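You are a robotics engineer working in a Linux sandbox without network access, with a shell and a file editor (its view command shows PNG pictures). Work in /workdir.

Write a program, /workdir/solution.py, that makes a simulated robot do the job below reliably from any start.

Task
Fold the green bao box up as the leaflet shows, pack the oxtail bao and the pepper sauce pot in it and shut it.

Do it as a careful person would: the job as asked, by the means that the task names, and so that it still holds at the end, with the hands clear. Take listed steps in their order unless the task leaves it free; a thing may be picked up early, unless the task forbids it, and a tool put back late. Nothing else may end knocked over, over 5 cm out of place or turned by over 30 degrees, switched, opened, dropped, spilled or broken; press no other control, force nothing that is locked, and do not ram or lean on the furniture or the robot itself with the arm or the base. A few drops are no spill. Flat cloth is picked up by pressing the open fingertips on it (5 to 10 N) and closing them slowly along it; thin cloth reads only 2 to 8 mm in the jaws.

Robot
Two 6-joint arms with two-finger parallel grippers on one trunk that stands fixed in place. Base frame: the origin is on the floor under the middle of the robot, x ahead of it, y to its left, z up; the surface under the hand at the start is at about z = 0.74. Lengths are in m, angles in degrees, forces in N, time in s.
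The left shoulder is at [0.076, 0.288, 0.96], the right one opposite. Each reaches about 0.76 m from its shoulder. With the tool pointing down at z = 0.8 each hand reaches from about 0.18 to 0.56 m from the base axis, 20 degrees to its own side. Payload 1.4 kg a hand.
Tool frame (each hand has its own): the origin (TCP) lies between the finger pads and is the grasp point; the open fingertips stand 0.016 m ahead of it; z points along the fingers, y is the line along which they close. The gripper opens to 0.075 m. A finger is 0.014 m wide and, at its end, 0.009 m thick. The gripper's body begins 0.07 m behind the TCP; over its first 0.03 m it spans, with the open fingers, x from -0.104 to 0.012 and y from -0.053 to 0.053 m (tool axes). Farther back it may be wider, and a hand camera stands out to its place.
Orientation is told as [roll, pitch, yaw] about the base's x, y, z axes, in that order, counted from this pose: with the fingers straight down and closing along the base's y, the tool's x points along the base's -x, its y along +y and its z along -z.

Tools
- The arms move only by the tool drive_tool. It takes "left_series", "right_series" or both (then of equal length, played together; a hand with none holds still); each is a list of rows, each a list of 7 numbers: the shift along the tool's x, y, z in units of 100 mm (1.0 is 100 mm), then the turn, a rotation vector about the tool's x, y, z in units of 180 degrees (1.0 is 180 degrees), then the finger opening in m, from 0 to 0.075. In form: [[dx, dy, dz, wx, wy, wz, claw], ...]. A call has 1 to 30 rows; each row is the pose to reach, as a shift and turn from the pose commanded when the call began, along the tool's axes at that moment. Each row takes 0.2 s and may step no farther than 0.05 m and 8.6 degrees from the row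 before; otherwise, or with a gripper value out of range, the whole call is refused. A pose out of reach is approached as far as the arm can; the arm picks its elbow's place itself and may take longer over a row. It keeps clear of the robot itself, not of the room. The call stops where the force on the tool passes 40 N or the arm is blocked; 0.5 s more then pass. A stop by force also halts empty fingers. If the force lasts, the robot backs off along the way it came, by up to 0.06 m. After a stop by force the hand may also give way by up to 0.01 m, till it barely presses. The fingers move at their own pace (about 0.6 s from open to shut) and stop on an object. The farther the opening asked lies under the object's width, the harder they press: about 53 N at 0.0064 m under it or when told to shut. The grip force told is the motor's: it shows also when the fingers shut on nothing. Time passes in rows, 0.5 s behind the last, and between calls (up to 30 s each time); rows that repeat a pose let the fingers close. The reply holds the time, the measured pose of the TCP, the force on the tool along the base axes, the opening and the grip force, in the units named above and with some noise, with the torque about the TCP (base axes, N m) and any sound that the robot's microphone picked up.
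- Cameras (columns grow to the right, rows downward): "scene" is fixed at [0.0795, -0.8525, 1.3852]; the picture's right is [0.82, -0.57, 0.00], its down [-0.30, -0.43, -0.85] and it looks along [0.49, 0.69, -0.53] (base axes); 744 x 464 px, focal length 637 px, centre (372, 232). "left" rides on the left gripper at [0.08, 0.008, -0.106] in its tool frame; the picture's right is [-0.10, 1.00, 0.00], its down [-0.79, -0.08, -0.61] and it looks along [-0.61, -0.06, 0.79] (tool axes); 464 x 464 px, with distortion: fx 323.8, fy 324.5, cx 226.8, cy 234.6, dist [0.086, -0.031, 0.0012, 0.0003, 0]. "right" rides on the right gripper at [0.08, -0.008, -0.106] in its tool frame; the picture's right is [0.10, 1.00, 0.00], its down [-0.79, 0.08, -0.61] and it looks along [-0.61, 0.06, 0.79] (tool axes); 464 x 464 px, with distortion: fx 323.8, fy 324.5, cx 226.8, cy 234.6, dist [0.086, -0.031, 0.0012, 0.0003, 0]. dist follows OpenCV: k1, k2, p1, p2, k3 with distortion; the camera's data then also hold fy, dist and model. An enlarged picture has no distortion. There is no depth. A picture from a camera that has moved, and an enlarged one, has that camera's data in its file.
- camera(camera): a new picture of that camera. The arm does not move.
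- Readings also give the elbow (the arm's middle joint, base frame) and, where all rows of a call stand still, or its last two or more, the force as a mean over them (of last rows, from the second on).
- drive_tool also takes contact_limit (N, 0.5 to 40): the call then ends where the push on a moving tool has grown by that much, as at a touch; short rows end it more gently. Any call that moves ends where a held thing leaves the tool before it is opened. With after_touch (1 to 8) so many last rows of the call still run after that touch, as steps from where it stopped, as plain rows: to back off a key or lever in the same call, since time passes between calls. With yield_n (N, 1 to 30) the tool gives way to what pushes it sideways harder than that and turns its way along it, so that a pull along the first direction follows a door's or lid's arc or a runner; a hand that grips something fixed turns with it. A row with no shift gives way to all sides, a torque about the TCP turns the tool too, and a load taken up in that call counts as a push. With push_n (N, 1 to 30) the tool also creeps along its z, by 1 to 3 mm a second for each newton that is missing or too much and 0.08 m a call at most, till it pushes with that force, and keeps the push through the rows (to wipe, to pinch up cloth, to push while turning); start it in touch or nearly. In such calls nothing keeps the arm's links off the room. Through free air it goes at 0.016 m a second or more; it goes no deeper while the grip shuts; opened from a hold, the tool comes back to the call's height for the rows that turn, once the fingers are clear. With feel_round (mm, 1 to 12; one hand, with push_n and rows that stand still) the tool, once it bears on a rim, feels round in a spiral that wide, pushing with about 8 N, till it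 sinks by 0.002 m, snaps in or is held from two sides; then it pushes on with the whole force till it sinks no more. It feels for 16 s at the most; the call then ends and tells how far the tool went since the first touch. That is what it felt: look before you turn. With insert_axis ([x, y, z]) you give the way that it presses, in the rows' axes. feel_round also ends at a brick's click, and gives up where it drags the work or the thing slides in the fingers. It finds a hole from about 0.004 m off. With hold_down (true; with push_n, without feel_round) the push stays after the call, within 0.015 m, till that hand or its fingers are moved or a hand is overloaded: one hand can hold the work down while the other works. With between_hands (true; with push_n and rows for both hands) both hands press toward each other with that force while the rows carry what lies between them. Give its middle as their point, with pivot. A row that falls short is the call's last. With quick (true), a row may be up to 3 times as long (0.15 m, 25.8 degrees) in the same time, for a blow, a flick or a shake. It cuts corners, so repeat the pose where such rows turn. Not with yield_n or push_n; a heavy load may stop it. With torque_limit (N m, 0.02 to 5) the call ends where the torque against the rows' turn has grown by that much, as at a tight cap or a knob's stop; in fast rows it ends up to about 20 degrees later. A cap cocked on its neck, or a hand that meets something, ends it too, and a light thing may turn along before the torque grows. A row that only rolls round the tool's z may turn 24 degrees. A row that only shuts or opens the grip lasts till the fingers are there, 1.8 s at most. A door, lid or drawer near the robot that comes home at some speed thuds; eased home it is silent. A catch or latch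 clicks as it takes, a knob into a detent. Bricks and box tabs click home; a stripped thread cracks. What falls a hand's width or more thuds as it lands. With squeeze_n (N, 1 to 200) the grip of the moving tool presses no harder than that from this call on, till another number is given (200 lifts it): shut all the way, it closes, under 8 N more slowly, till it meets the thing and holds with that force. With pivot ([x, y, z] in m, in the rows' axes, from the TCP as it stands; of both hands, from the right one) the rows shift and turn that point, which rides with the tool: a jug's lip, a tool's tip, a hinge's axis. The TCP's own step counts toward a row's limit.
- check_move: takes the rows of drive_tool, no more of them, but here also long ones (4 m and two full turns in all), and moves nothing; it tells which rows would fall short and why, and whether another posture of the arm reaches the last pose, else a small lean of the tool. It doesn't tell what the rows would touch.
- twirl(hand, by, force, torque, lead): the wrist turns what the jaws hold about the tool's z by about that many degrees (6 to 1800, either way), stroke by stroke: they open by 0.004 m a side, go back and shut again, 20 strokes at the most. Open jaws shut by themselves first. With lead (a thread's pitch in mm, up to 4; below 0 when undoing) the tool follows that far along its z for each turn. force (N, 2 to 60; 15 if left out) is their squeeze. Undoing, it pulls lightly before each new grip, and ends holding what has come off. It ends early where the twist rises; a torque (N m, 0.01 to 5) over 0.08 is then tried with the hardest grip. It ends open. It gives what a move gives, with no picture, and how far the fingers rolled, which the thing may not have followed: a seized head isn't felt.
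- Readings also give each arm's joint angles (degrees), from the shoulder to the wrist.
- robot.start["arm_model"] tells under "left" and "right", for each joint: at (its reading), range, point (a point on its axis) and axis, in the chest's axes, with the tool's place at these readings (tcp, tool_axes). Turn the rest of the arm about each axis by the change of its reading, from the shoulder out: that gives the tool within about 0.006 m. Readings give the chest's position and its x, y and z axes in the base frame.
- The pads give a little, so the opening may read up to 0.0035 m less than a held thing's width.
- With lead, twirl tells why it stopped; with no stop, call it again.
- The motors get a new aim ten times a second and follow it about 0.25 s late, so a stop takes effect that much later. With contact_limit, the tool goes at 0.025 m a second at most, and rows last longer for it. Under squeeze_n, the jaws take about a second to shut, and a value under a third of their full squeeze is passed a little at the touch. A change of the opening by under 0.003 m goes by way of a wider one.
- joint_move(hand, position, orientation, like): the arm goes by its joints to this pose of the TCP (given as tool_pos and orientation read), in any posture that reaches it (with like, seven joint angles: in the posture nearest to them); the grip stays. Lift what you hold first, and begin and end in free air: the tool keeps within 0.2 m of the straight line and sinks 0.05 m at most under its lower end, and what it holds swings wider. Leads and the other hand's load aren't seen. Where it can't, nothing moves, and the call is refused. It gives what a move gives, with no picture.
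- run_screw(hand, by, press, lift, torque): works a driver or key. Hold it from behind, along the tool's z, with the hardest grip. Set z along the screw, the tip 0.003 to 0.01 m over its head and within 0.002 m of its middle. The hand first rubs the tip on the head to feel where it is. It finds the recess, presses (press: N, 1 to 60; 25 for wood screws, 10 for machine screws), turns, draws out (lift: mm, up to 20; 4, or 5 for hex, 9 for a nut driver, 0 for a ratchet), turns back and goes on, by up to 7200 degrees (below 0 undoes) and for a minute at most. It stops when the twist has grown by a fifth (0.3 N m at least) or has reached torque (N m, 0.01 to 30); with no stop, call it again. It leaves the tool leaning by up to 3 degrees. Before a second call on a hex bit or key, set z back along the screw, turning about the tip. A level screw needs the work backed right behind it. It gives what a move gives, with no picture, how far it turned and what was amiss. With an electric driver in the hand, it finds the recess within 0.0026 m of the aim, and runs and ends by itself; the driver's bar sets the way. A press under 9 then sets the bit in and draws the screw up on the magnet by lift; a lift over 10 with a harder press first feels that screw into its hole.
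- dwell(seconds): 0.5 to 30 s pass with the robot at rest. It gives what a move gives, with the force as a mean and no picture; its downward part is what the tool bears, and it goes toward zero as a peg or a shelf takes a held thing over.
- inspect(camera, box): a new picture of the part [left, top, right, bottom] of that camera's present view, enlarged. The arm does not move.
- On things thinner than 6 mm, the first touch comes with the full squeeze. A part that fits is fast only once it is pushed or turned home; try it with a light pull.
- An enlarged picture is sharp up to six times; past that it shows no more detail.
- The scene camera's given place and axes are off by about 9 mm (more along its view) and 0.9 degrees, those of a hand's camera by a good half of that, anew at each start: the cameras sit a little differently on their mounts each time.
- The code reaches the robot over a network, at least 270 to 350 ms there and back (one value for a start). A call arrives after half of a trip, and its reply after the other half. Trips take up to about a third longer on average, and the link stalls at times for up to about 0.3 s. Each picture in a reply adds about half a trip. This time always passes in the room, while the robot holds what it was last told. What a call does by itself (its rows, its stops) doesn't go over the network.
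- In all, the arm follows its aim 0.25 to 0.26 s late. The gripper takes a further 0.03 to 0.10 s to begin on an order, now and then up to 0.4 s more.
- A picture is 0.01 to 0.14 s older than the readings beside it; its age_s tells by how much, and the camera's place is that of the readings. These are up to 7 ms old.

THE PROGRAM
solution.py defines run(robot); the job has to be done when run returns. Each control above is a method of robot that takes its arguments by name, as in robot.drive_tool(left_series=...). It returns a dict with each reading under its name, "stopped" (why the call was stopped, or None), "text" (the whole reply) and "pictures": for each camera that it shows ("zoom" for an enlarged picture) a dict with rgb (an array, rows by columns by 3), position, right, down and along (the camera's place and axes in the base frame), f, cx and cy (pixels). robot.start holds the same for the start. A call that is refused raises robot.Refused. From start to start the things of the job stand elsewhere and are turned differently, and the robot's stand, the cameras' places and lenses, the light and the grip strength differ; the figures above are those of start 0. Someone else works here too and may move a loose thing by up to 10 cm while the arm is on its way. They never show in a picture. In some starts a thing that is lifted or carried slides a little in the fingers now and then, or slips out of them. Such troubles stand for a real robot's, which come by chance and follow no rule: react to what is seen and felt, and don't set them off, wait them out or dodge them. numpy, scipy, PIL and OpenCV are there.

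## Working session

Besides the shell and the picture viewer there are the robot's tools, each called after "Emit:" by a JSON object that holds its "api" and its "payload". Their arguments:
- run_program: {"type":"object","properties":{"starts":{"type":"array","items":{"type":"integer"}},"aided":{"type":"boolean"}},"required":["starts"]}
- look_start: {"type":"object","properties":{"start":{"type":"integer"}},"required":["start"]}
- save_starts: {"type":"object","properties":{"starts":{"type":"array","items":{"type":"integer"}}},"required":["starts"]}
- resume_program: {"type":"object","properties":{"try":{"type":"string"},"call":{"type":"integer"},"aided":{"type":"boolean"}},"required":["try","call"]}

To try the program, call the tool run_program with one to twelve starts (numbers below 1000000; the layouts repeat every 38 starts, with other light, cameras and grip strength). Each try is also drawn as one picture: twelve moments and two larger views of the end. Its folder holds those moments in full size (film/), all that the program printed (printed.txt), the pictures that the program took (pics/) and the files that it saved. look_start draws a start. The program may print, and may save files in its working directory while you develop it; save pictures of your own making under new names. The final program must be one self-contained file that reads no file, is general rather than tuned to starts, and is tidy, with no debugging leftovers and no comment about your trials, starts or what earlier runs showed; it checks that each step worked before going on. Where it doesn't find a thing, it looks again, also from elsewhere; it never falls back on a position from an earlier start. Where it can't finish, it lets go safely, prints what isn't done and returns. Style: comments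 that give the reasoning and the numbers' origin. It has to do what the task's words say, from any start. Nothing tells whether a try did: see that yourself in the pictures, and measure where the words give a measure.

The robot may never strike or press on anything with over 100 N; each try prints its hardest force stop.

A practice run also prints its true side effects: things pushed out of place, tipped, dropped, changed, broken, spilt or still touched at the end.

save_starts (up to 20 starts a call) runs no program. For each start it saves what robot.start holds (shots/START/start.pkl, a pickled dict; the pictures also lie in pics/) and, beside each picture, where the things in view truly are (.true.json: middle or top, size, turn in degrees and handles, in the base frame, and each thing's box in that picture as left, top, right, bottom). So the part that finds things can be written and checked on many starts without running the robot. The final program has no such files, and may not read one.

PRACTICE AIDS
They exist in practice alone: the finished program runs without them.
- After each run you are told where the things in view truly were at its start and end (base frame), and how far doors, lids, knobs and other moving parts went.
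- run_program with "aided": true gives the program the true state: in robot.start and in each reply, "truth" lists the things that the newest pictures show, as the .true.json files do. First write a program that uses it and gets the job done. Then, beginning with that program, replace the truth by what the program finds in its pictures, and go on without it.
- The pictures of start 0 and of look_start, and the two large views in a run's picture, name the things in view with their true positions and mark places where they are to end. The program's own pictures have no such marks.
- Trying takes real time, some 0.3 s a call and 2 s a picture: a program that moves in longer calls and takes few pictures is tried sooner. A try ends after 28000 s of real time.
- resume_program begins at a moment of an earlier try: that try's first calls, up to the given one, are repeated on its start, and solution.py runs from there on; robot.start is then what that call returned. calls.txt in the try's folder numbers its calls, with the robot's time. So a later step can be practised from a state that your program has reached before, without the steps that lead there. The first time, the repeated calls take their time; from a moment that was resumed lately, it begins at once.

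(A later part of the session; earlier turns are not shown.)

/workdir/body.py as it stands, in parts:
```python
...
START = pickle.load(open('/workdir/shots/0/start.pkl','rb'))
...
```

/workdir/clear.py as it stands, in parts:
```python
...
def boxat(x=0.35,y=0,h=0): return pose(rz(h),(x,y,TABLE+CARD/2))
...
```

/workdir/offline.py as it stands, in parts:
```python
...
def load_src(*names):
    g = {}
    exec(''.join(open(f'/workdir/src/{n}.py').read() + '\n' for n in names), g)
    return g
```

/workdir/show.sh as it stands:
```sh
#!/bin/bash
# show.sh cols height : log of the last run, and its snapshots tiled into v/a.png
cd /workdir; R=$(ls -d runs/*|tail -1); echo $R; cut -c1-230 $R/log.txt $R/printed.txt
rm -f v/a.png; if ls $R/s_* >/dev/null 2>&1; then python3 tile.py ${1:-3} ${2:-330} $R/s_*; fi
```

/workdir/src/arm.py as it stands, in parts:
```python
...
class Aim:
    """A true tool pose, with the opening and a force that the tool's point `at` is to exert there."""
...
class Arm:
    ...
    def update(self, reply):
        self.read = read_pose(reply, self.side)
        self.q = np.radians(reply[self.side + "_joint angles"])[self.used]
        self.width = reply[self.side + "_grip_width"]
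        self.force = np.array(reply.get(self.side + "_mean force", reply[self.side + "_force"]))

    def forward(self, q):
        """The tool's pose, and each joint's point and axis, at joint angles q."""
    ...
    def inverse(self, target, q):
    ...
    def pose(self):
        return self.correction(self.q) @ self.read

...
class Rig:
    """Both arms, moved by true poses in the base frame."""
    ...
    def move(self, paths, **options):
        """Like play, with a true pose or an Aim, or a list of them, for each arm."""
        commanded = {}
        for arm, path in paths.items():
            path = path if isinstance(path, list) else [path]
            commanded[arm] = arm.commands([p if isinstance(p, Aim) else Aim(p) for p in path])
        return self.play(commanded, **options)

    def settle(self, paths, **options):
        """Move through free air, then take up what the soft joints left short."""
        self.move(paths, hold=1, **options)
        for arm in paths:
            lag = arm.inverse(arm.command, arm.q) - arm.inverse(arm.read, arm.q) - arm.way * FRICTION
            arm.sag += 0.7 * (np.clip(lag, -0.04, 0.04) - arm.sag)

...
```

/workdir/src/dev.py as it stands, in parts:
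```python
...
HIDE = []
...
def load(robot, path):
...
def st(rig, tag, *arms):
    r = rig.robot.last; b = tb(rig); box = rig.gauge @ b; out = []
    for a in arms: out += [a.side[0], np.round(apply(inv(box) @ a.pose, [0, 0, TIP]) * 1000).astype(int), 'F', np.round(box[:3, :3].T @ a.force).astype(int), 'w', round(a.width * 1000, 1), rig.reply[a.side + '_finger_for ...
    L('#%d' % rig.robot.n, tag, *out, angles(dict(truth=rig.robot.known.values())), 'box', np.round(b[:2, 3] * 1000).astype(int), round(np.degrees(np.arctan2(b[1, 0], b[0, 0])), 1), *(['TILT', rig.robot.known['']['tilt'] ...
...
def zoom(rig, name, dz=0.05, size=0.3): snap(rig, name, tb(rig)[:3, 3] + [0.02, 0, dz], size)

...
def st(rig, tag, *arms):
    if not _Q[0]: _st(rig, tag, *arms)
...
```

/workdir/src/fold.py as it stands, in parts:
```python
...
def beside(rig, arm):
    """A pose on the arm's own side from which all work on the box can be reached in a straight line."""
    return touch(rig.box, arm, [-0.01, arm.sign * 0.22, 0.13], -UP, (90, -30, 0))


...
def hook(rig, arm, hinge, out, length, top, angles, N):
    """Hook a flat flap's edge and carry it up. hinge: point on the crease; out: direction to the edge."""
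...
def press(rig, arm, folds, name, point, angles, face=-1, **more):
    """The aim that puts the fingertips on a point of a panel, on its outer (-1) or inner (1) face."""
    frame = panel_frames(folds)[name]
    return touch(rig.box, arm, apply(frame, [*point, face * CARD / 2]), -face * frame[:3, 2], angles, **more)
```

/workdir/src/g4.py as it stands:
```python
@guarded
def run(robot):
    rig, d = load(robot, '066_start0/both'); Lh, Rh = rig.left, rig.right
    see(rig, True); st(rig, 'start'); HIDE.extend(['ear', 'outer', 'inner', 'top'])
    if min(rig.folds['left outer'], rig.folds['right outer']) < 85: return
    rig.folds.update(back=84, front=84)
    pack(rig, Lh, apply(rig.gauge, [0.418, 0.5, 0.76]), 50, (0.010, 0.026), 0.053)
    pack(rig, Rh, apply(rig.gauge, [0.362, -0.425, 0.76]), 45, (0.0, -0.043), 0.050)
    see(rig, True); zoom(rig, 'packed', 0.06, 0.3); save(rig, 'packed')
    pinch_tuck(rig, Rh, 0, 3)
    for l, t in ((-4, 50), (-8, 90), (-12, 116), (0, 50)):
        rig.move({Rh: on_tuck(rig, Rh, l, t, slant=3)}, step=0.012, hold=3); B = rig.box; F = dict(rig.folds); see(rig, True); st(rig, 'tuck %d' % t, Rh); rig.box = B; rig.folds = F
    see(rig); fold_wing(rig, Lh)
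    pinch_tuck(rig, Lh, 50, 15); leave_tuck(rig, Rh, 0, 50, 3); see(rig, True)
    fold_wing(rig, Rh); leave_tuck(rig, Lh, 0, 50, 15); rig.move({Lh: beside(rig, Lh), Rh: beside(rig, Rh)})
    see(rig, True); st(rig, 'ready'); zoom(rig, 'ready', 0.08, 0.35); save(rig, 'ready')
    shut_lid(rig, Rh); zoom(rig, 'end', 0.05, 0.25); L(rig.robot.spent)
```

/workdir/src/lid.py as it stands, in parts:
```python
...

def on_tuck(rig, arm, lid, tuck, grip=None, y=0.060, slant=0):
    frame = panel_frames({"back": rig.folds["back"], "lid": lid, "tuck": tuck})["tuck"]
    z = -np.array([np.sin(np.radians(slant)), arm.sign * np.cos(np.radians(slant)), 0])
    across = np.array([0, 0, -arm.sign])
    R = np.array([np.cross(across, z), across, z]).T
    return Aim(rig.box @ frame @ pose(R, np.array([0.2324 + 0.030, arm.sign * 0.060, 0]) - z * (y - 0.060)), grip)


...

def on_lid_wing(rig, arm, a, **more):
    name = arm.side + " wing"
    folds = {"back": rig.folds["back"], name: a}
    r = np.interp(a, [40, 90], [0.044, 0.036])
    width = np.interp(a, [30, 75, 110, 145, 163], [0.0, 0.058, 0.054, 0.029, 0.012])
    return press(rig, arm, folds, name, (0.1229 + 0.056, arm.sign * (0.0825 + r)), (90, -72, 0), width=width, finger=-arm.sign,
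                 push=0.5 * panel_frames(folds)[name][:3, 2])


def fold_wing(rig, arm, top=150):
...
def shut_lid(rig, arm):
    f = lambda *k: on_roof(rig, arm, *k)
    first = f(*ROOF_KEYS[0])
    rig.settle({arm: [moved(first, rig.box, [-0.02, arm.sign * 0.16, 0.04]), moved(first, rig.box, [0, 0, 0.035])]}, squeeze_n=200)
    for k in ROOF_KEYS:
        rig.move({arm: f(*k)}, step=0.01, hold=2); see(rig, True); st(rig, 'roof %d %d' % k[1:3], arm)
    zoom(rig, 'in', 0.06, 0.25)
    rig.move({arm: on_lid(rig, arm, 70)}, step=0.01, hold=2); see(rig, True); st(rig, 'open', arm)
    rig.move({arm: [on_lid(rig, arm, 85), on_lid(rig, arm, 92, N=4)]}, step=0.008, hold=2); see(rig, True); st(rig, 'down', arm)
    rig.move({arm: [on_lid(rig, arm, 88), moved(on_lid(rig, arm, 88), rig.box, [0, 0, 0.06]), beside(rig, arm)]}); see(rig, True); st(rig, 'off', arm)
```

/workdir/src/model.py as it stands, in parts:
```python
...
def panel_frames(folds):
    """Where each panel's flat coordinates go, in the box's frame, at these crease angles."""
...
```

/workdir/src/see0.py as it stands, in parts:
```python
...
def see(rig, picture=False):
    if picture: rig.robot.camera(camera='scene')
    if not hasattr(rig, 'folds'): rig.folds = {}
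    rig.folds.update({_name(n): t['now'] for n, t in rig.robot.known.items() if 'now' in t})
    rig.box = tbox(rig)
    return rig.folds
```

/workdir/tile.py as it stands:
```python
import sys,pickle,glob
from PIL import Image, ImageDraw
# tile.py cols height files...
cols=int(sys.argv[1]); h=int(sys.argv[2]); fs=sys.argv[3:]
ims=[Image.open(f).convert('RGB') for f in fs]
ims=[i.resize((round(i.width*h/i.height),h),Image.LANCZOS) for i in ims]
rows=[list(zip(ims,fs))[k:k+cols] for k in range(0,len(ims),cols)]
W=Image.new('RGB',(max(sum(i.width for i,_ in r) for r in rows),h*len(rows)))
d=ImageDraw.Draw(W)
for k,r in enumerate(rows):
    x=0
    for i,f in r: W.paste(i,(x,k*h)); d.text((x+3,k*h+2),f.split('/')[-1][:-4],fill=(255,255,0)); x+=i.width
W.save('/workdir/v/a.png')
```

```bash
cd /workdir && cat offline.py build.py && cat > dry.py <<'EOF'
"""A stand-in robot that follows its commands exactly and reports joint margins and the trunk."""
import sys, pickle, numpy as np
from scipy.spatial.transform import Rotation
class Dry:
    class Refused(Exception): pass
    def __init__(self, G, start, warn=4):
        self.G = G; self.start = start; self.n = 0; self.time = 0.0; self.warn = warn; self.hook = None
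        self.arms = {s: G['Arm'](start, s) for s in ('left', 'right')}
        self.T = {s: a.read for s, a in self.arms.items()}; self.q = {s: a.inverse(a.read, a.q) for s, a in self.arms.items()}; self.w = {s: 0.075 for s in self.arms}
    def reply(self):
        r = {'stopped': None, 'time': self.time, 'text': ''}
        for s in self.arms:
            R = self.T[s][:3, :3] @ self.G['DOWN']; q = np.zeros(7); q[self.arms[s].used] = np.degrees(self.q[s])
            r.update({s + '_tool_pos': self.T[s][:3, 3].tolist(), s + '_orientation': Rotation.from_matrix(R).as_euler('xyz', degrees=True).tolist(), s + '_joint angles': q.tolist(), s + '_grip_width': self.w[s], s + '_force': [0, 0, 0], s + '_finger_force': 0, s + '_wrist_torque': [0, 0, 0]})
        return r
    def where(self):
        f = sys._getframe(); out = []
        while f:
            if f.f_code.co_filename != __file__ and f.f_code.co_name not in ('play', 'move', 'settle', 'call', '<module>', 'run'): out.append('%s:%d' % (f.f_code.co_name, f.f_lineno))
            f = f.f_back
        return ' < '.join(out[:3])
    def drive_tool(self, **kw):
        G = self.G; self.n += 1; rows = 0; T0 = dict(self.T); low = {}
        rows = max(len(kw.get(s + '_series', [])) for s in self.arms)
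        for k in range(rows):
            for s, a in self.arms.items():
                if s + '_series' not in kw: continue
                row = np.array(kw[s + '_series'][k]); T = T0[s] @ G['pose'](G['rot'](row[3:6] * np.pi), row[:3] / 10)
                d, t = G['gap'](T, self.T[s]); assert d <= 0.0501 and t <= 8.61, (d, t)
                q = a.inverse(T, self.q[s]); m = np.degrees(np.minimum(q - a.limits[:, 0], a.limits[:, 1] - q)); ok = G['gap'](a.forward(q)[0], T)[0] < 1e-3
                low[s] = min(low.get(s, (999,)), (m.min() if ok else -99, m.argmin() + 1, k))
                self.T[s], self.q[s], self.w[s] = T, q, row[6]
            if self.hook: self.hook(self)
        for s, (m, j, k) in low.items():
            if m < self.warn: print('#%d %s margin %.0f joint %d row %d/%d  %s' % (self.n, s, m, j, k + 1, rows, self.where()))
        self.time += rows * 0.2 + 0.9
        return self.reply()
    def dwell(self, seconds): self.n += 1; self.time += seconds + 0.4; return self.reply()
EOF
cat > dry1.py <<'EOF'
from clear import *
from dry import Dry
G=load_src('base','model','vision0','arm','calib','fold','move','walls','ears','sides','lid')
for n in ('st','L','zoom','save','see'): G[n]=lambda *a,**k: None
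globals().update(G)
def fresh(x,y,h):
    rig=Rig(Dry(G,START)); rig.box=boxat(x,y,h); rig.folds={'back':84,'front':84}
    rig.move({a:beside(rig,a) for a in rig.arms.values()}); return rig,rig.left,rig.right
for p in ((0.41,0,0),(0.44,0.03,0)):
    print(p); rig,Lh,Rh=fresh(*p)
    pinch_tuck(rig, Rh, 0, 3)
    for l, t in ((-4, 50), (-8, 90), (-12, 116), (0, 50)): rig.move({Rh: on_tuck(rig, Rh, l, t, slant=3)})
    fold_wing(rig, Lh)
    pinch_tuck(rig, Lh, 50, 15); leave_tuck(rig, Rh, 0, 50, 3)
    fold_wing(rig, Rh); leave_tuck(rig, Lh, 0, 50, 15); rig.move({Lh: beside(rig, Lh), Rh: beside(rig, Rh)})
    shut_lid(rig,Rh); print(rig.robot.time)
EOF
python3 - <<'EOF'
s=open('/workdir/src/lid.py').read()
i=s.index("def on_tuck"); j=s.index("def on_lid_wing")
s=s[:i]+'''def on_tuck(rig, arm, lid, tuck, grip=None, d=0.030, y=0.060, slant=0):
    frame = panel_frames({"back": rig.folds["back"], "lid": lid, "tuck": tuck})["tuck"]
    z = -np.array([np.sin(np.radians(slant)), arm.sign * np.cos(np.radians(slant)), 0])
    across = np.array([0, 0, -arm.sign])
    R = np.array([np.cross(across, z), across, z]).T
    return Aim(rig.box @ frame @ pose(R, (0.2324 + d, arm.sign * y, 0)), grip)


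def pinch_tuck(rig, arm, tuck, slant=0):
    f = lambda *a, more=0: on_tuck(rig, arm, 0, tuck, *a, slant=slant + more)
    rig.settle({arm: [f(0.04, 0.06, 0.15, more=30), f(0.04, 0.05, 0.105, more=20)]}, squeeze_n=200)
    rig.move({arm: f(0.04)}, step=0.015, hold=1)
    rig.move({arm: f(0.0)}, hold=5, squeeze_n=35); st(rig, 'pinched', arm)


def leave_tuck(rig, arm, lid, tuck, slant=0):
    f = lambda *a, more=0: on_tuck(rig, arm, lid, tuck, *a, slant=slant + more)
    rig.move({arm: [f(0.045), f(0.045), f(0.045), f(0.045, 0.045, 0.105, more=15), f(0.045, 0.05, 0.15, more=25)]}, squeeze_n=200)


'''+s[j:]
open('/workdir/src/lid.py','w').write(s)
EOF
python3 dry1.py
```

```text
import pickle, numpy as np
def load_src(*names):
    g = {}
    exec(''.join(open(f'/workdir/src/{n}.py').read() + '\n' for n in names), g)
    return g
import sys
src=''.join(open(f'/workdir/src/{n}.py').read()+'\n\n' for n in sys.argv[1:])
open('/workdir/solution.py','w').write(src.rstrip()+'\n')
compile(src,'solution.py','exec')
(0.41, 0, 0)
#7 right margin 2 joint 4 row 3/3  
#25 right margin 4 joint 4 row 11/12  shut_lid:904
81.2
(0.44, 0.03, 0)
#9 left margin -7 joint 4 row 6/9  fold_wing:873
#25 right margin -0 joint 4 row 5/11  shut_lid:904
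80.80000000000001
```

```bash
cd /workdir && python3 - <<'EOF'
b=open('src/g4.py').read()
s='''@guarded
def run(robot):
    rig, d = load(robot, '069_start0/packed'); Lh, Rh = rig.left, rig.right
    see(rig, True); st(rig, 'start'); HIDE.extend(['ear', 'outer', 'inner', 'top'])
    if min(rig.folds['left outer'], rig.folds['right outer']) < 85: return
    rig.folds.update(back=84, front=84)
'''+b[b.index("    pinch_tuck(rig, Rh"):]
open('src/g4.py','w').write(s)
EOF
python3 build.py base model vision0 arm calib dev see0 fold move walls ears sides lid g4
```

```text
(no output)
```

Emit:
{"api": "resume_program", "payload": {"try": "069_start0", "call": 315, "aided": true}}

```text
start 0: the program ran to its end; ended at 843 s after 56 calls; force stops 0; side effects: bao box front is still touched; bao box lid is still touched; bao box flap is still touched; picture: runs/070_start0/film.png
truly, at the start (base frame, m): green bao box middle [0.37, -0.074, 0.741], turned -84.0 degrees; oxtail bao middle [0.436, 0.278, 0.761], turned 51.0 degrees; green bao box inside top [0.374, -0.074, 0.742], turned -84.0 degrees; pepper sauce pot middle [0.504, -0.331, 0.756], turned -177.0 degrees; green bao box left wall top middle [0.354, 0.085, 0.741], turned to 0.0 degrees (shut 90.0, open 0.0); green bao box left outer wall middle [0.358, 0.049, 0.741], turned to -0.0 degrees (shut 90.0, open 0.0); green bao box left inner wall middle [0.351, 0.12, 0.741], turned to 0.0 degrees (shut 90.0, open 0.0); green bao box left front ear middle [0.272, 0.029, 0.741], turned to -0.0 degrees (shut 90.0, open 0.0); green bao box left back ear middle [0.446, 0.047, 0.741], turned to 0.0 degrees (shut 90.0, open 0.0); green bao box right wall top middle [0.387, -0.234, 0.741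], turned to 0.0 degrees (shut 90.0, open 0.0); green bao box right inner wall middle [0.39, -0.269, 0.741], turned to 0.0 degrees (shut 90.0, open 0.0); green bao box right outer wall middle [0.383, -0.198, 0.741], turned to -0.0 degrees (shut 90.0, open 0.0); green bao box right front ear middle [0.294, -0.196, 0.741], turned to -0.0 degrees (shut 90.0, open 0.0); green bao box front wall middle [0.282, -0.083, 0.741], turned to 0.0 degrees (shut 90.0, open 0.0); green bao box right back ear middle [0.469, -0.178, 0.741], turned to 0.0 degrees (shut 90.0, open 0.0); green bao box back wall middle [0.46, -0.065, 0.741], turned to -0.0 degrees (shut 90.0, open 0.0)
truly, at the end (base frame, m): green bao box middle [0.269, -0.118, 0.754], turned -121.0 degrees; pepper sauce pot middle [0.243, -0.153, 0.769], turned -168.0 degrees; green bao box tuck flap middle [0.274, -0.133, 0.946], turned to 75.4 degrees (shut 90.0, open 0.0); green bao box lid middle [0.305, -0.148, 0.885], turned to -1.3 degrees (shut 90.0, open 0.0); green bao box right lid wing middle [0.238, -0.209, 0.88], turned to 80.0 degrees (shut 90.0, open 0.0); green bao box left lid wing middle [0.329, -0.06, 0.889], turned to 79.0 degrees (shut 90.0, open 0.0); green bao box back wall middle [0.313, -0.147, 0.797], turned to 84.7 degrees (shut 90.0, open 0.0); green bao box right wall top middle [0.211, -0.191, 0.815], turned to 86.1 degrees (shut 90.0, open 0.0); green bao box left wall top middle [0.303, -0.039, 0.824], turned to 86.3 degrees (shut 90.0, open 0.0); green bao box right back ear middle [0.246, -0.21, 0.789], turned to 89.5 degrees (shut 90.0, open 0.0); green bao box right inner wall middle [0.218, -0.19, 0.783], turned to 93.2 degrees (shut 90.0, open 0.0); green bao box right outer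 wall middle [0.216, -0.194, 0.782], turned to 89.6 degrees (shut 90.0, open 0.0); green bao box left back ear middle [0.338, -0.059, 0.798], turned to 89.5 degrees (shut 90.0, open 0.0); green bao box front wall middle [0.214, -0.086, 0.776], turned to 85.4 degrees (shut 90.0, open 0.0); green bao box left inner wall middle [0.308, -0.043, 0.792], turned to 93.0 degrees (shut 90.0, open 0.0); green bao box left outer wall middle [0.31, -0.039, 0.792], turned to 89.6 degrees (shut 90.0, open 0.0)
truly, parts that move: green bao box left wall top turns from 90 (shut) to 0 (open) degrees: 0 at the start, 0 to 87.1 on the way, 86.3 at the end; green bao box left outer wall turns from 90 (shut) to 0 (open) degrees: -0 at the start, -0 to 90.4 on the way, 89.6 at the end; green bao box left inner wall turns from 90 (shut) to 0 (open) degrees: 0 at the start, 0 to 136.5 on the way, 93 at the end; green bao box left front ear turns from 90 (shut) to 0 (open) degrees: -0 at the start, -0 to 90 on the way, 89.5 at the end; green bao box left back ear turns from 90 (shut) to 0 (open) degrees: 0 at the start, 0 to 90 on the way, 89.5 at the end; green bao box right wall top turns from 90 (shut) to 0 (open) degrees: 0 at the start, 0 to 87.4 on the way, 86.1 at the end; green bao box right inner wall turns from 90 (shut) to 0 (open) degrees: 0 at the start, 0 to 135.7 on the way, 93.2 at the end; green bao box right outer wall turns from 90 (shut) to 0 (open) degrees: -0 at the start, -2.4 to 90.4 on the way, 89.6 at the end
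```

```bash
cd /workdir && ./show.sh 2 450
```

```text
runs/070_start0
resume left off by [0.0002, 0.3162]
resume right off by [0.001, 0.5558]
#316 start lbe=90 lfe=90 liw=94 low=90 lwt=86 rbe=90 rfe=90 riw=93 row=90 rwt=86 box [414, -1] -0.6
#319 pinched r [78, -44, 205] F [0, 0, 0] w 1.1 38.4 bw=84 l=-2 box [414, -1] -1.2
#321 tuck 50 r [44, -45, 200] F [1, 0, 0] w 1.2 32.7 bw=84 l=6 tf=39 box [430, 0] -0.3
#323 tuck 90 r [42, -45, 184] F [0, 0, 2] w 1.2 32.1 bw=84 tf=81 box [431, 1] -0.4
#325 tuck 116 r [50, -47, 173] F [-2, -1, 3] w 1.2 32.5 bw=84 l=-2 tf=107 box [433, 2] -1.0 TILT 1
#327 tuck 50 r [41, -46, 199] F [1, 1, 0] w 1.1 31.9 bw=84 l=6 tf=44 box [431, 1] -1.9
#329 behind l [93, 121, 120] F [3, 2, 0] w 0.0 40.6 bw=84 l=5 tf=44 box [431, 1] -2.0
#331 wing 100 l [78, 84, 119] F [2, 2, 0] w 54.4 0.0 bw=84 llw=86 tf=49 box [420, 0] -1.2
#333 wing 150 l [59, 57, 118] F [-1, 1, 0] w 24.4 0.4 bw=84 llw=147 tf=49 box [422, 0] -1.5
#334 eased l [65, 150, 121] F [-3, -2, 1] w 52.0 0.1 bw=84 llw=79 tf=49 box [422, 0] -1.9
#337 pinched l [55, 45, 194] F [0, 0, 0] w 1.0 39.3 bw=84 llw=79 tf=49 box [422, 0] -1.9
#341 behind r [90, -122, 121] F [2, -1, -1] w 0.0 41.2 bw=84 llw=79 tf=49 box [422, 0] -1.8
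#343 wing 100 r [64, -80, 117] F [2, -1, 0] w 55.3 0.0 bw=84 llw=79 rlw=96 tf=50 box [419, 0] -2.5
#345 wing 150 r [57, -55, 121] F [-2, -1, 0] w 26.8 0.2 bw=84 fw=85 llw=79 rlw=148 tf=48 box [423, 1] -1.7
#346 eased r [67, -149, 120] F [-3, 1, 0] w 51.2 0.1 bw=84 fw=85 llw=79 rlw=80 tf=48 box [423, 1] -1.9
#349 ready bw=84 fw=85 llw=79 rlw=80 tf=48 box [423, 1] -1.9
== saved ready at call 350
#353 roof 0 65 r [71, 6, 200] F [-5, -3, -1] w 49.0 0.1 bw=84 fw=85 llw=79 rlw=80 tf=66 box [424, 1] -1.2
#355 roof 0 100 r [66, 7, 184] F [-1, -1, 0] w 48.1 0.5 bw=84 fw=85 llw=79 rlw=80 tf=90 box [424, 1] -1.2
#357 roof 20 105 r [27, 7, 168] F [4, 1, 2] w 36.8 0.1 bw=84 fw=85 llw=79 l=16 rlw=80 tf=100 box [424, 2] -1.6
#359 roof 40 112 r [15, 9, 154] F [4, 0, 3] w 36.7 0.2 bw=84 fw=85 llw=80 l=23 rlw=80 tf=114 box [423, 2] -1.4
#361 roof 55 114 r [21, 11, 130] F [2, 2, 3] w 38.0 1.5 bw=85 fw=85 llw=78 l=22 rlw=80 tf=138 box [398, 10] -14.9
#363 roof 68 110 r [26, 11, 103] F [1, 1, 3] w 47.5 1.7 bw=85 fw=85 llw=77 l=22 rlw=80 tf=133 box [359, 26] -30.6
#366 open r [37, 11, 108] F [-2, -3, 2] w 69.7 0.0 bw=85 fw=85 llw=78 l=4 rlw=80 tf=96 box [359, 26] -30.6
#368 down r [47, 15, 99] F [1, -5, 14] w 69.7 0.1 bw=85 fw=85 llw=79 l=23 rlw=80 tf=105 box [362, 27] -30.4 TILT 14
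#370 off r [16, -12, 155] F [1, 6, 0] w 59.5 52.0 bw=85 fw=85 llw=79 rlw=80 tf=75 box [269, -118] -31.6 TILT 11
{'camera': 33.2813138961792, 'drive_tool': 180.4634494781494, 'inspect': 4.737412452697754}
```

```bash
cd /workdir && python3 - <<'EOF'
s=open('src/lid.py').read()
s=s.replace("[30, 75, 110, 145, 163], [0.0, 0.058, 0.054, 0.029, 0.012])\n    return press(rig, arm, folds, name, (0.1229","[30, 75, 110, 145, 163, 172], [0.0, 0.058, 0.054, 0.029, 0.012, 0.005])\n    return press(rig, arm, folds, name, (0.1229")
s=s.replace("top=150","top=170")
s=s.replace("st(rig, 'roof %d %d' % k[1:3], arm)","st(rig, 'roof %d %d' % k[1:3], arm)\n        if k[1] >= 40 and rig.folds['lid'] < 27: zoom(rig, 'stuck', 0.08, 0.2); return")
s=s.replace("rig.move({arm: f(*k)}, step=0.01, hold=2); see(rig, True);","B = rig.box; rig.move({arm: f(*k)}, step=0.01, hold=2); see(rig, True); rig.box = B;")
open('src/lid.py','w').write(s)
s=open('src/g4.py').read()
i=s.index("    for l, t in"); j=s.index("    see(rig); fold_wing")
s=s[:i]+"    rig.move({Rh: [on_tuck(rig, Rh, l, t, slant=3) for l, t in ((-2, 25), (-4, 50), (-6, 70), (-8, 90), (-12, 116), (-12, 116), (-6, 85), (-3, 56))]}, step=0.012, hold=1); st(rig, 'tuck', Rh)\n"+s[j:]
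s=s.replace("HIDE.extend(['ear', 'outer', 'inner', 'top'])","HIDE.extend(['ear', 'outer', 'inner', 'top', 'front'])").replace("zoom(rig, 'ready', 0.08, 0.35); ","")
open('src/g4.py','w').write(s)
EOF
python3 build.py base model vision0 arm calib dev see0 fold move walls ears sides lid g4
```

```text
(no output)
```

Emit:
{"api": "resume_program", "payload": {"try": "069_start0", "call": 315, "aided": true}}

```text
start 0: the program ran to its end; ended at 841 s after 48 calls; force stops 0; side effects: none; picture: runs/071_start0/film.png
truly, at the start (base frame, m): green bao box middle [0.37, -0.074, 0.741], turned -84.0 degrees; oxtail bao middle [0.436, 0.278, 0.761], turned 51.0 degrees; green bao box inside top [0.374, -0.074, 0.742], turned -84.0 degrees; pepper sauce pot middle [0.504, -0.331, 0.756], turned -177.0 degrees; green bao box left wall top middle [0.354, 0.085, 0.741], turned to 0.0 degrees (shut 90.0, open 0.0); green bao box left outer wall middle [0.358, 0.049, 0.741], turned to -0.0 degrees (shut 90.0, open 0.0); green bao box left inner wall middle [0.351, 0.12, 0.741], turned to 0.0 degrees (shut 90.0, open 0.0); green bao box left front ear middle [0.272, 0.029, 0.741], turned to -0.0 degrees (shut 90.0, open 0.0); green bao box left back ear middle [0.446, 0.047, 0.741], turned to 0.0 degrees (shut 90.0, open 0.0); green bao box right wall top middle [0.387, -0.234, 0.741], turned to 0.0 degrees (shut 90.0, open 0.0); green bao box right inner wall middle [0.39, -0.269, 0.741], turned to 0.0 degrees (shut 90.0, open 0.0); green bao box right outer wall middle [0.383, -0.198, 0.741], turned to -0.0 degrees (shut 90.0, open 0.0); green bao box right front ear middle [0.294, -0.196, 0.741], turned to -0.0 degrees (shut 90.0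, open 0.0); green bao box front wall middle [0.282, -0.083, 0.741], turned to 0.0 degrees (shut 90.0, open 0.0); green bao box right back ear middle [0.469, -0.178, 0.741], turned to 0.0 degrees (shut 90.0, open 0.0); green bao box back wall middle [0.46, -0.065, 0.741], turned to -0.0 degrees (shut 90.0, open 0.0)
truly, at the end (base frame, m): green bao box middle [0.554, -0.021, 0.741], turned -91.0 degrees; oxtail bao middle [0.555, 0.007, 0.763], turned -89.0 degrees; green bao box inside top [0.558, -0.021, 0.742], turned -91.0 degrees; pepper sauce pot middle [0.545, -0.062, 0.758], turned -137.0 degrees; green bao box right wall top middle [0.552, -0.11, 0.808], turned to 86.1 degrees (shut 90.0, open 0.0); green bao box right lid wing middle [0.557, -0.101, 0.827], turned to 95.9 degrees (shut 90.0, open 0.0); green bao box right front ear middle [0.519, -0.109, 0.775], turned to 89.5 degrees (shut 90.0, open 0.0); green bao box right outer wall middle [0.552, -0.112, 0.775], turned to 89.6 degrees (shut 90.0, open 0.0); green bao box right inner wall middle [0.552, -0.107, 0.775], turned to 93.2 degrees (shut 90.0, open 0.0); green bao box right back ear middle [0.586, -0.11, 0.775], turned to 89.5 degrees (shut 90.0, open 0.0); green bao box tuck flap middle [0.507, -0.02, 0.874], turned to 60.8 degrees (shut 90.0, open 0.0); green bao box lid middle [0.576, -0.021, 0.845], turned to 52.0 degrees (shut 90.0, open 0.0); green bao box left front ear middle [0.521, 0.068, 0.775], turned to 89.5 degrees (shut 90.0, open 0.0); green bao box left wall top middle [0.555, 0.068, 0.808], turned to 85.3 degrees (shut 90.0, open 0.0); green bao box left lid wing middle [0.559, 0.059, 0.827], turned to 95.7 degrees (shut 90.0, open 0.0); green bao box front wall middle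 [0.495, -0.02, 0.774], turned to 85.4 degrees (shut 90.0, open 0.0)
truly, parts that move: green bao box left wall top turns from 90 (shut) to 0 (open) degrees: 0 at the start, 0 to 85.5 on the way, 85.3 at the end; green bao box left outer wall turns from 90 (shut) to 0 (open) degrees: -0 at the start, -0 to 89.6 on the way, 89.6 at the end; green bao box left inner wall turns from 90 (shut) to 0 (open) degrees: 0 at the start, 0 to 94.1 on the way, 94.1 at the end; green bao box left front ear turns from 90 (shut) to 0 (open) degrees: -0 at the start, -0 to 89.5 on the way, 89.5 at the end; green bao box left back ear turns from 90 (shut) to 0 (open) degrees: 0 at the start, 0 to 89.5 on the way, 89.5 at the end; green bao box right wall top turns from 90 (shut) to 0 (open) degrees: 0 at the start, 0 to 86.3 on the way, 86.1 at the end; green bao box right inner wall turns from 90 (shut) to 0 (open) degrees: 0 at the start, 0 to 93.2 on the way, 93.2 at the end; green bao box right outer wall turns from 90 (shut) to 0 (open) degrees: -0 at the start, -0 to 89.6 on the way, 89.6 at the end
```

```bash
cd /workdir && ./show.sh 2 450
```

```text
runs/071_start0
resume left off by [0.0002, 0.3162]
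resume right off by [0.001, 0.5558]
#316 start lbe=90 lfe=90 liw=94 low=90 lwt=86 rbe=90 rfe=90 riw=93 row=90 rwt=86 box [414, -1] -0.6
#319 pinched r [78, -45, 203] F [1, -1, 0] w 1.1 32.0 bw=84 box [413, -1] -1.2
#320 tuck r [41, -47, 197] F [0, 0, 0] w 1.1 32.1 bw=84 l=6 tf=48 box [434, 1] -1.6
#322 behind l [92, 123, 120] F [4, 2, -1] w 0.0 40.9 bw=84 l=5 tf=48 box [434, 1] -1.6
#324 wing 100 l [75, 84, 119] F [3, 2, -1] w 54.6 0.1 bw=84 llw=88 tf=52 box [423, -1] -1.2
#326 wing 170 l [60, 52, 121] F [-1, 2, 0] w 6.5 0.4 bw=84 llw=172 l=4 tf=49 box [430, -2] -0.8
#327 eased l [64, 151, 119] F [-5, -2, 1] w 51.5 0.0 bw=84 llw=96 l=4 tf=49 box [431, -2] -1.3
#330 pinched l [52, 43, 191] F [-1, 0, 0] w 1.1 52.9 bw=84 llw=96 l=3 tf=48 box [430, -1] -1.8
#334 behind r [90, -123, 121] F [-4, 1, -1] w 0.0 39.2 bw=84 llw=96 l=2 tf=47 box [430, -1] -1.9
#336 wing 100 r [65, -84, 118] F [0, -1, 0] w 54.7 0.0 bw=84 llw=96 rlw=92 tf=49 box [426, -1] -1.2
#338 wing 170 r [60, -54, 122] F [-2, -3, 0] w 7.1 0.9 bw=84 llw=96 l=4 rlw=172 tf=45 box [433, 0] -2.0
#339 eased r [64, -152, 119] F [-5, 3, 1] w 52.1 0.1 bw=84 llw=96 l=4 rlw=96 tf=46 box [434, 1] -1.6
#342 ready bw=84 llw=96 rlw=96 tf=46 box [434, 1] -1.6
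== saved ready at call 342
#345 roof 0 65 r [65, 2, 194] F [-3, -2, 0] w 49.8 0.1 bw=84 llw=96 rlw=96 tf=77 box [435, 1] -0.5
#347 roof 0 100 r [62, 2, 179] F [4, 1, 3] w 48.1 0.4 bw=84 llw=96 rlw=96 tf=98 box [435, 1] -0.5
#349 roof 20 105 r [27, 4, 165] F [3, 0, 2] w 36.9 1.8 bw=85 llw=96 l=15 rlw=96 tf=105 box [434, 1] -0.7
#351 roof 40 112 r [-5, 8, 138] F [2, 1, 2] w 36.6 1.9 bw=85 llw=96 l=40 rlw=96 tf=106 box [434, 2] -0.8
#353 roof 55 114 r [-23, 7, 114] F [1, 1, 1] w 37.6 0.8 bw=85 llw=96 l=61 rlw=96 tf=100 box [441, 1] -3.1
#355 roof 68 110 r [-35, 4, 97] F [0, 0, 2] w 47.9 0.1 bw=85 llw=96 l=72 rlw=96 tf=81 box [449, 2] -5.1
#358 open r [-22, 6, 101] F [-4, -1, 0] w 70.0 0.5 bw=85 llw=96 l=66 rlw=96 tf=77 box [488, 0] -0.6
#360 down r [-22, 6, 77] F [-1, -1, 6] w 70.0 1.6 bw=85 llw=96 l=88 rlw=96 tf=44 box [536, 3] 0.0
#362 off r [-32, -192, 123] F [0, 0, 0] w 0.0 40.8 bw=85 llw=96 l=52 rlw=96 tf=61 box [554, -21] -1.2
{'camera': 22.02373242378235, 'drive_tool': 116.77592086791992, 'inspect': 3.006664991378784}
```

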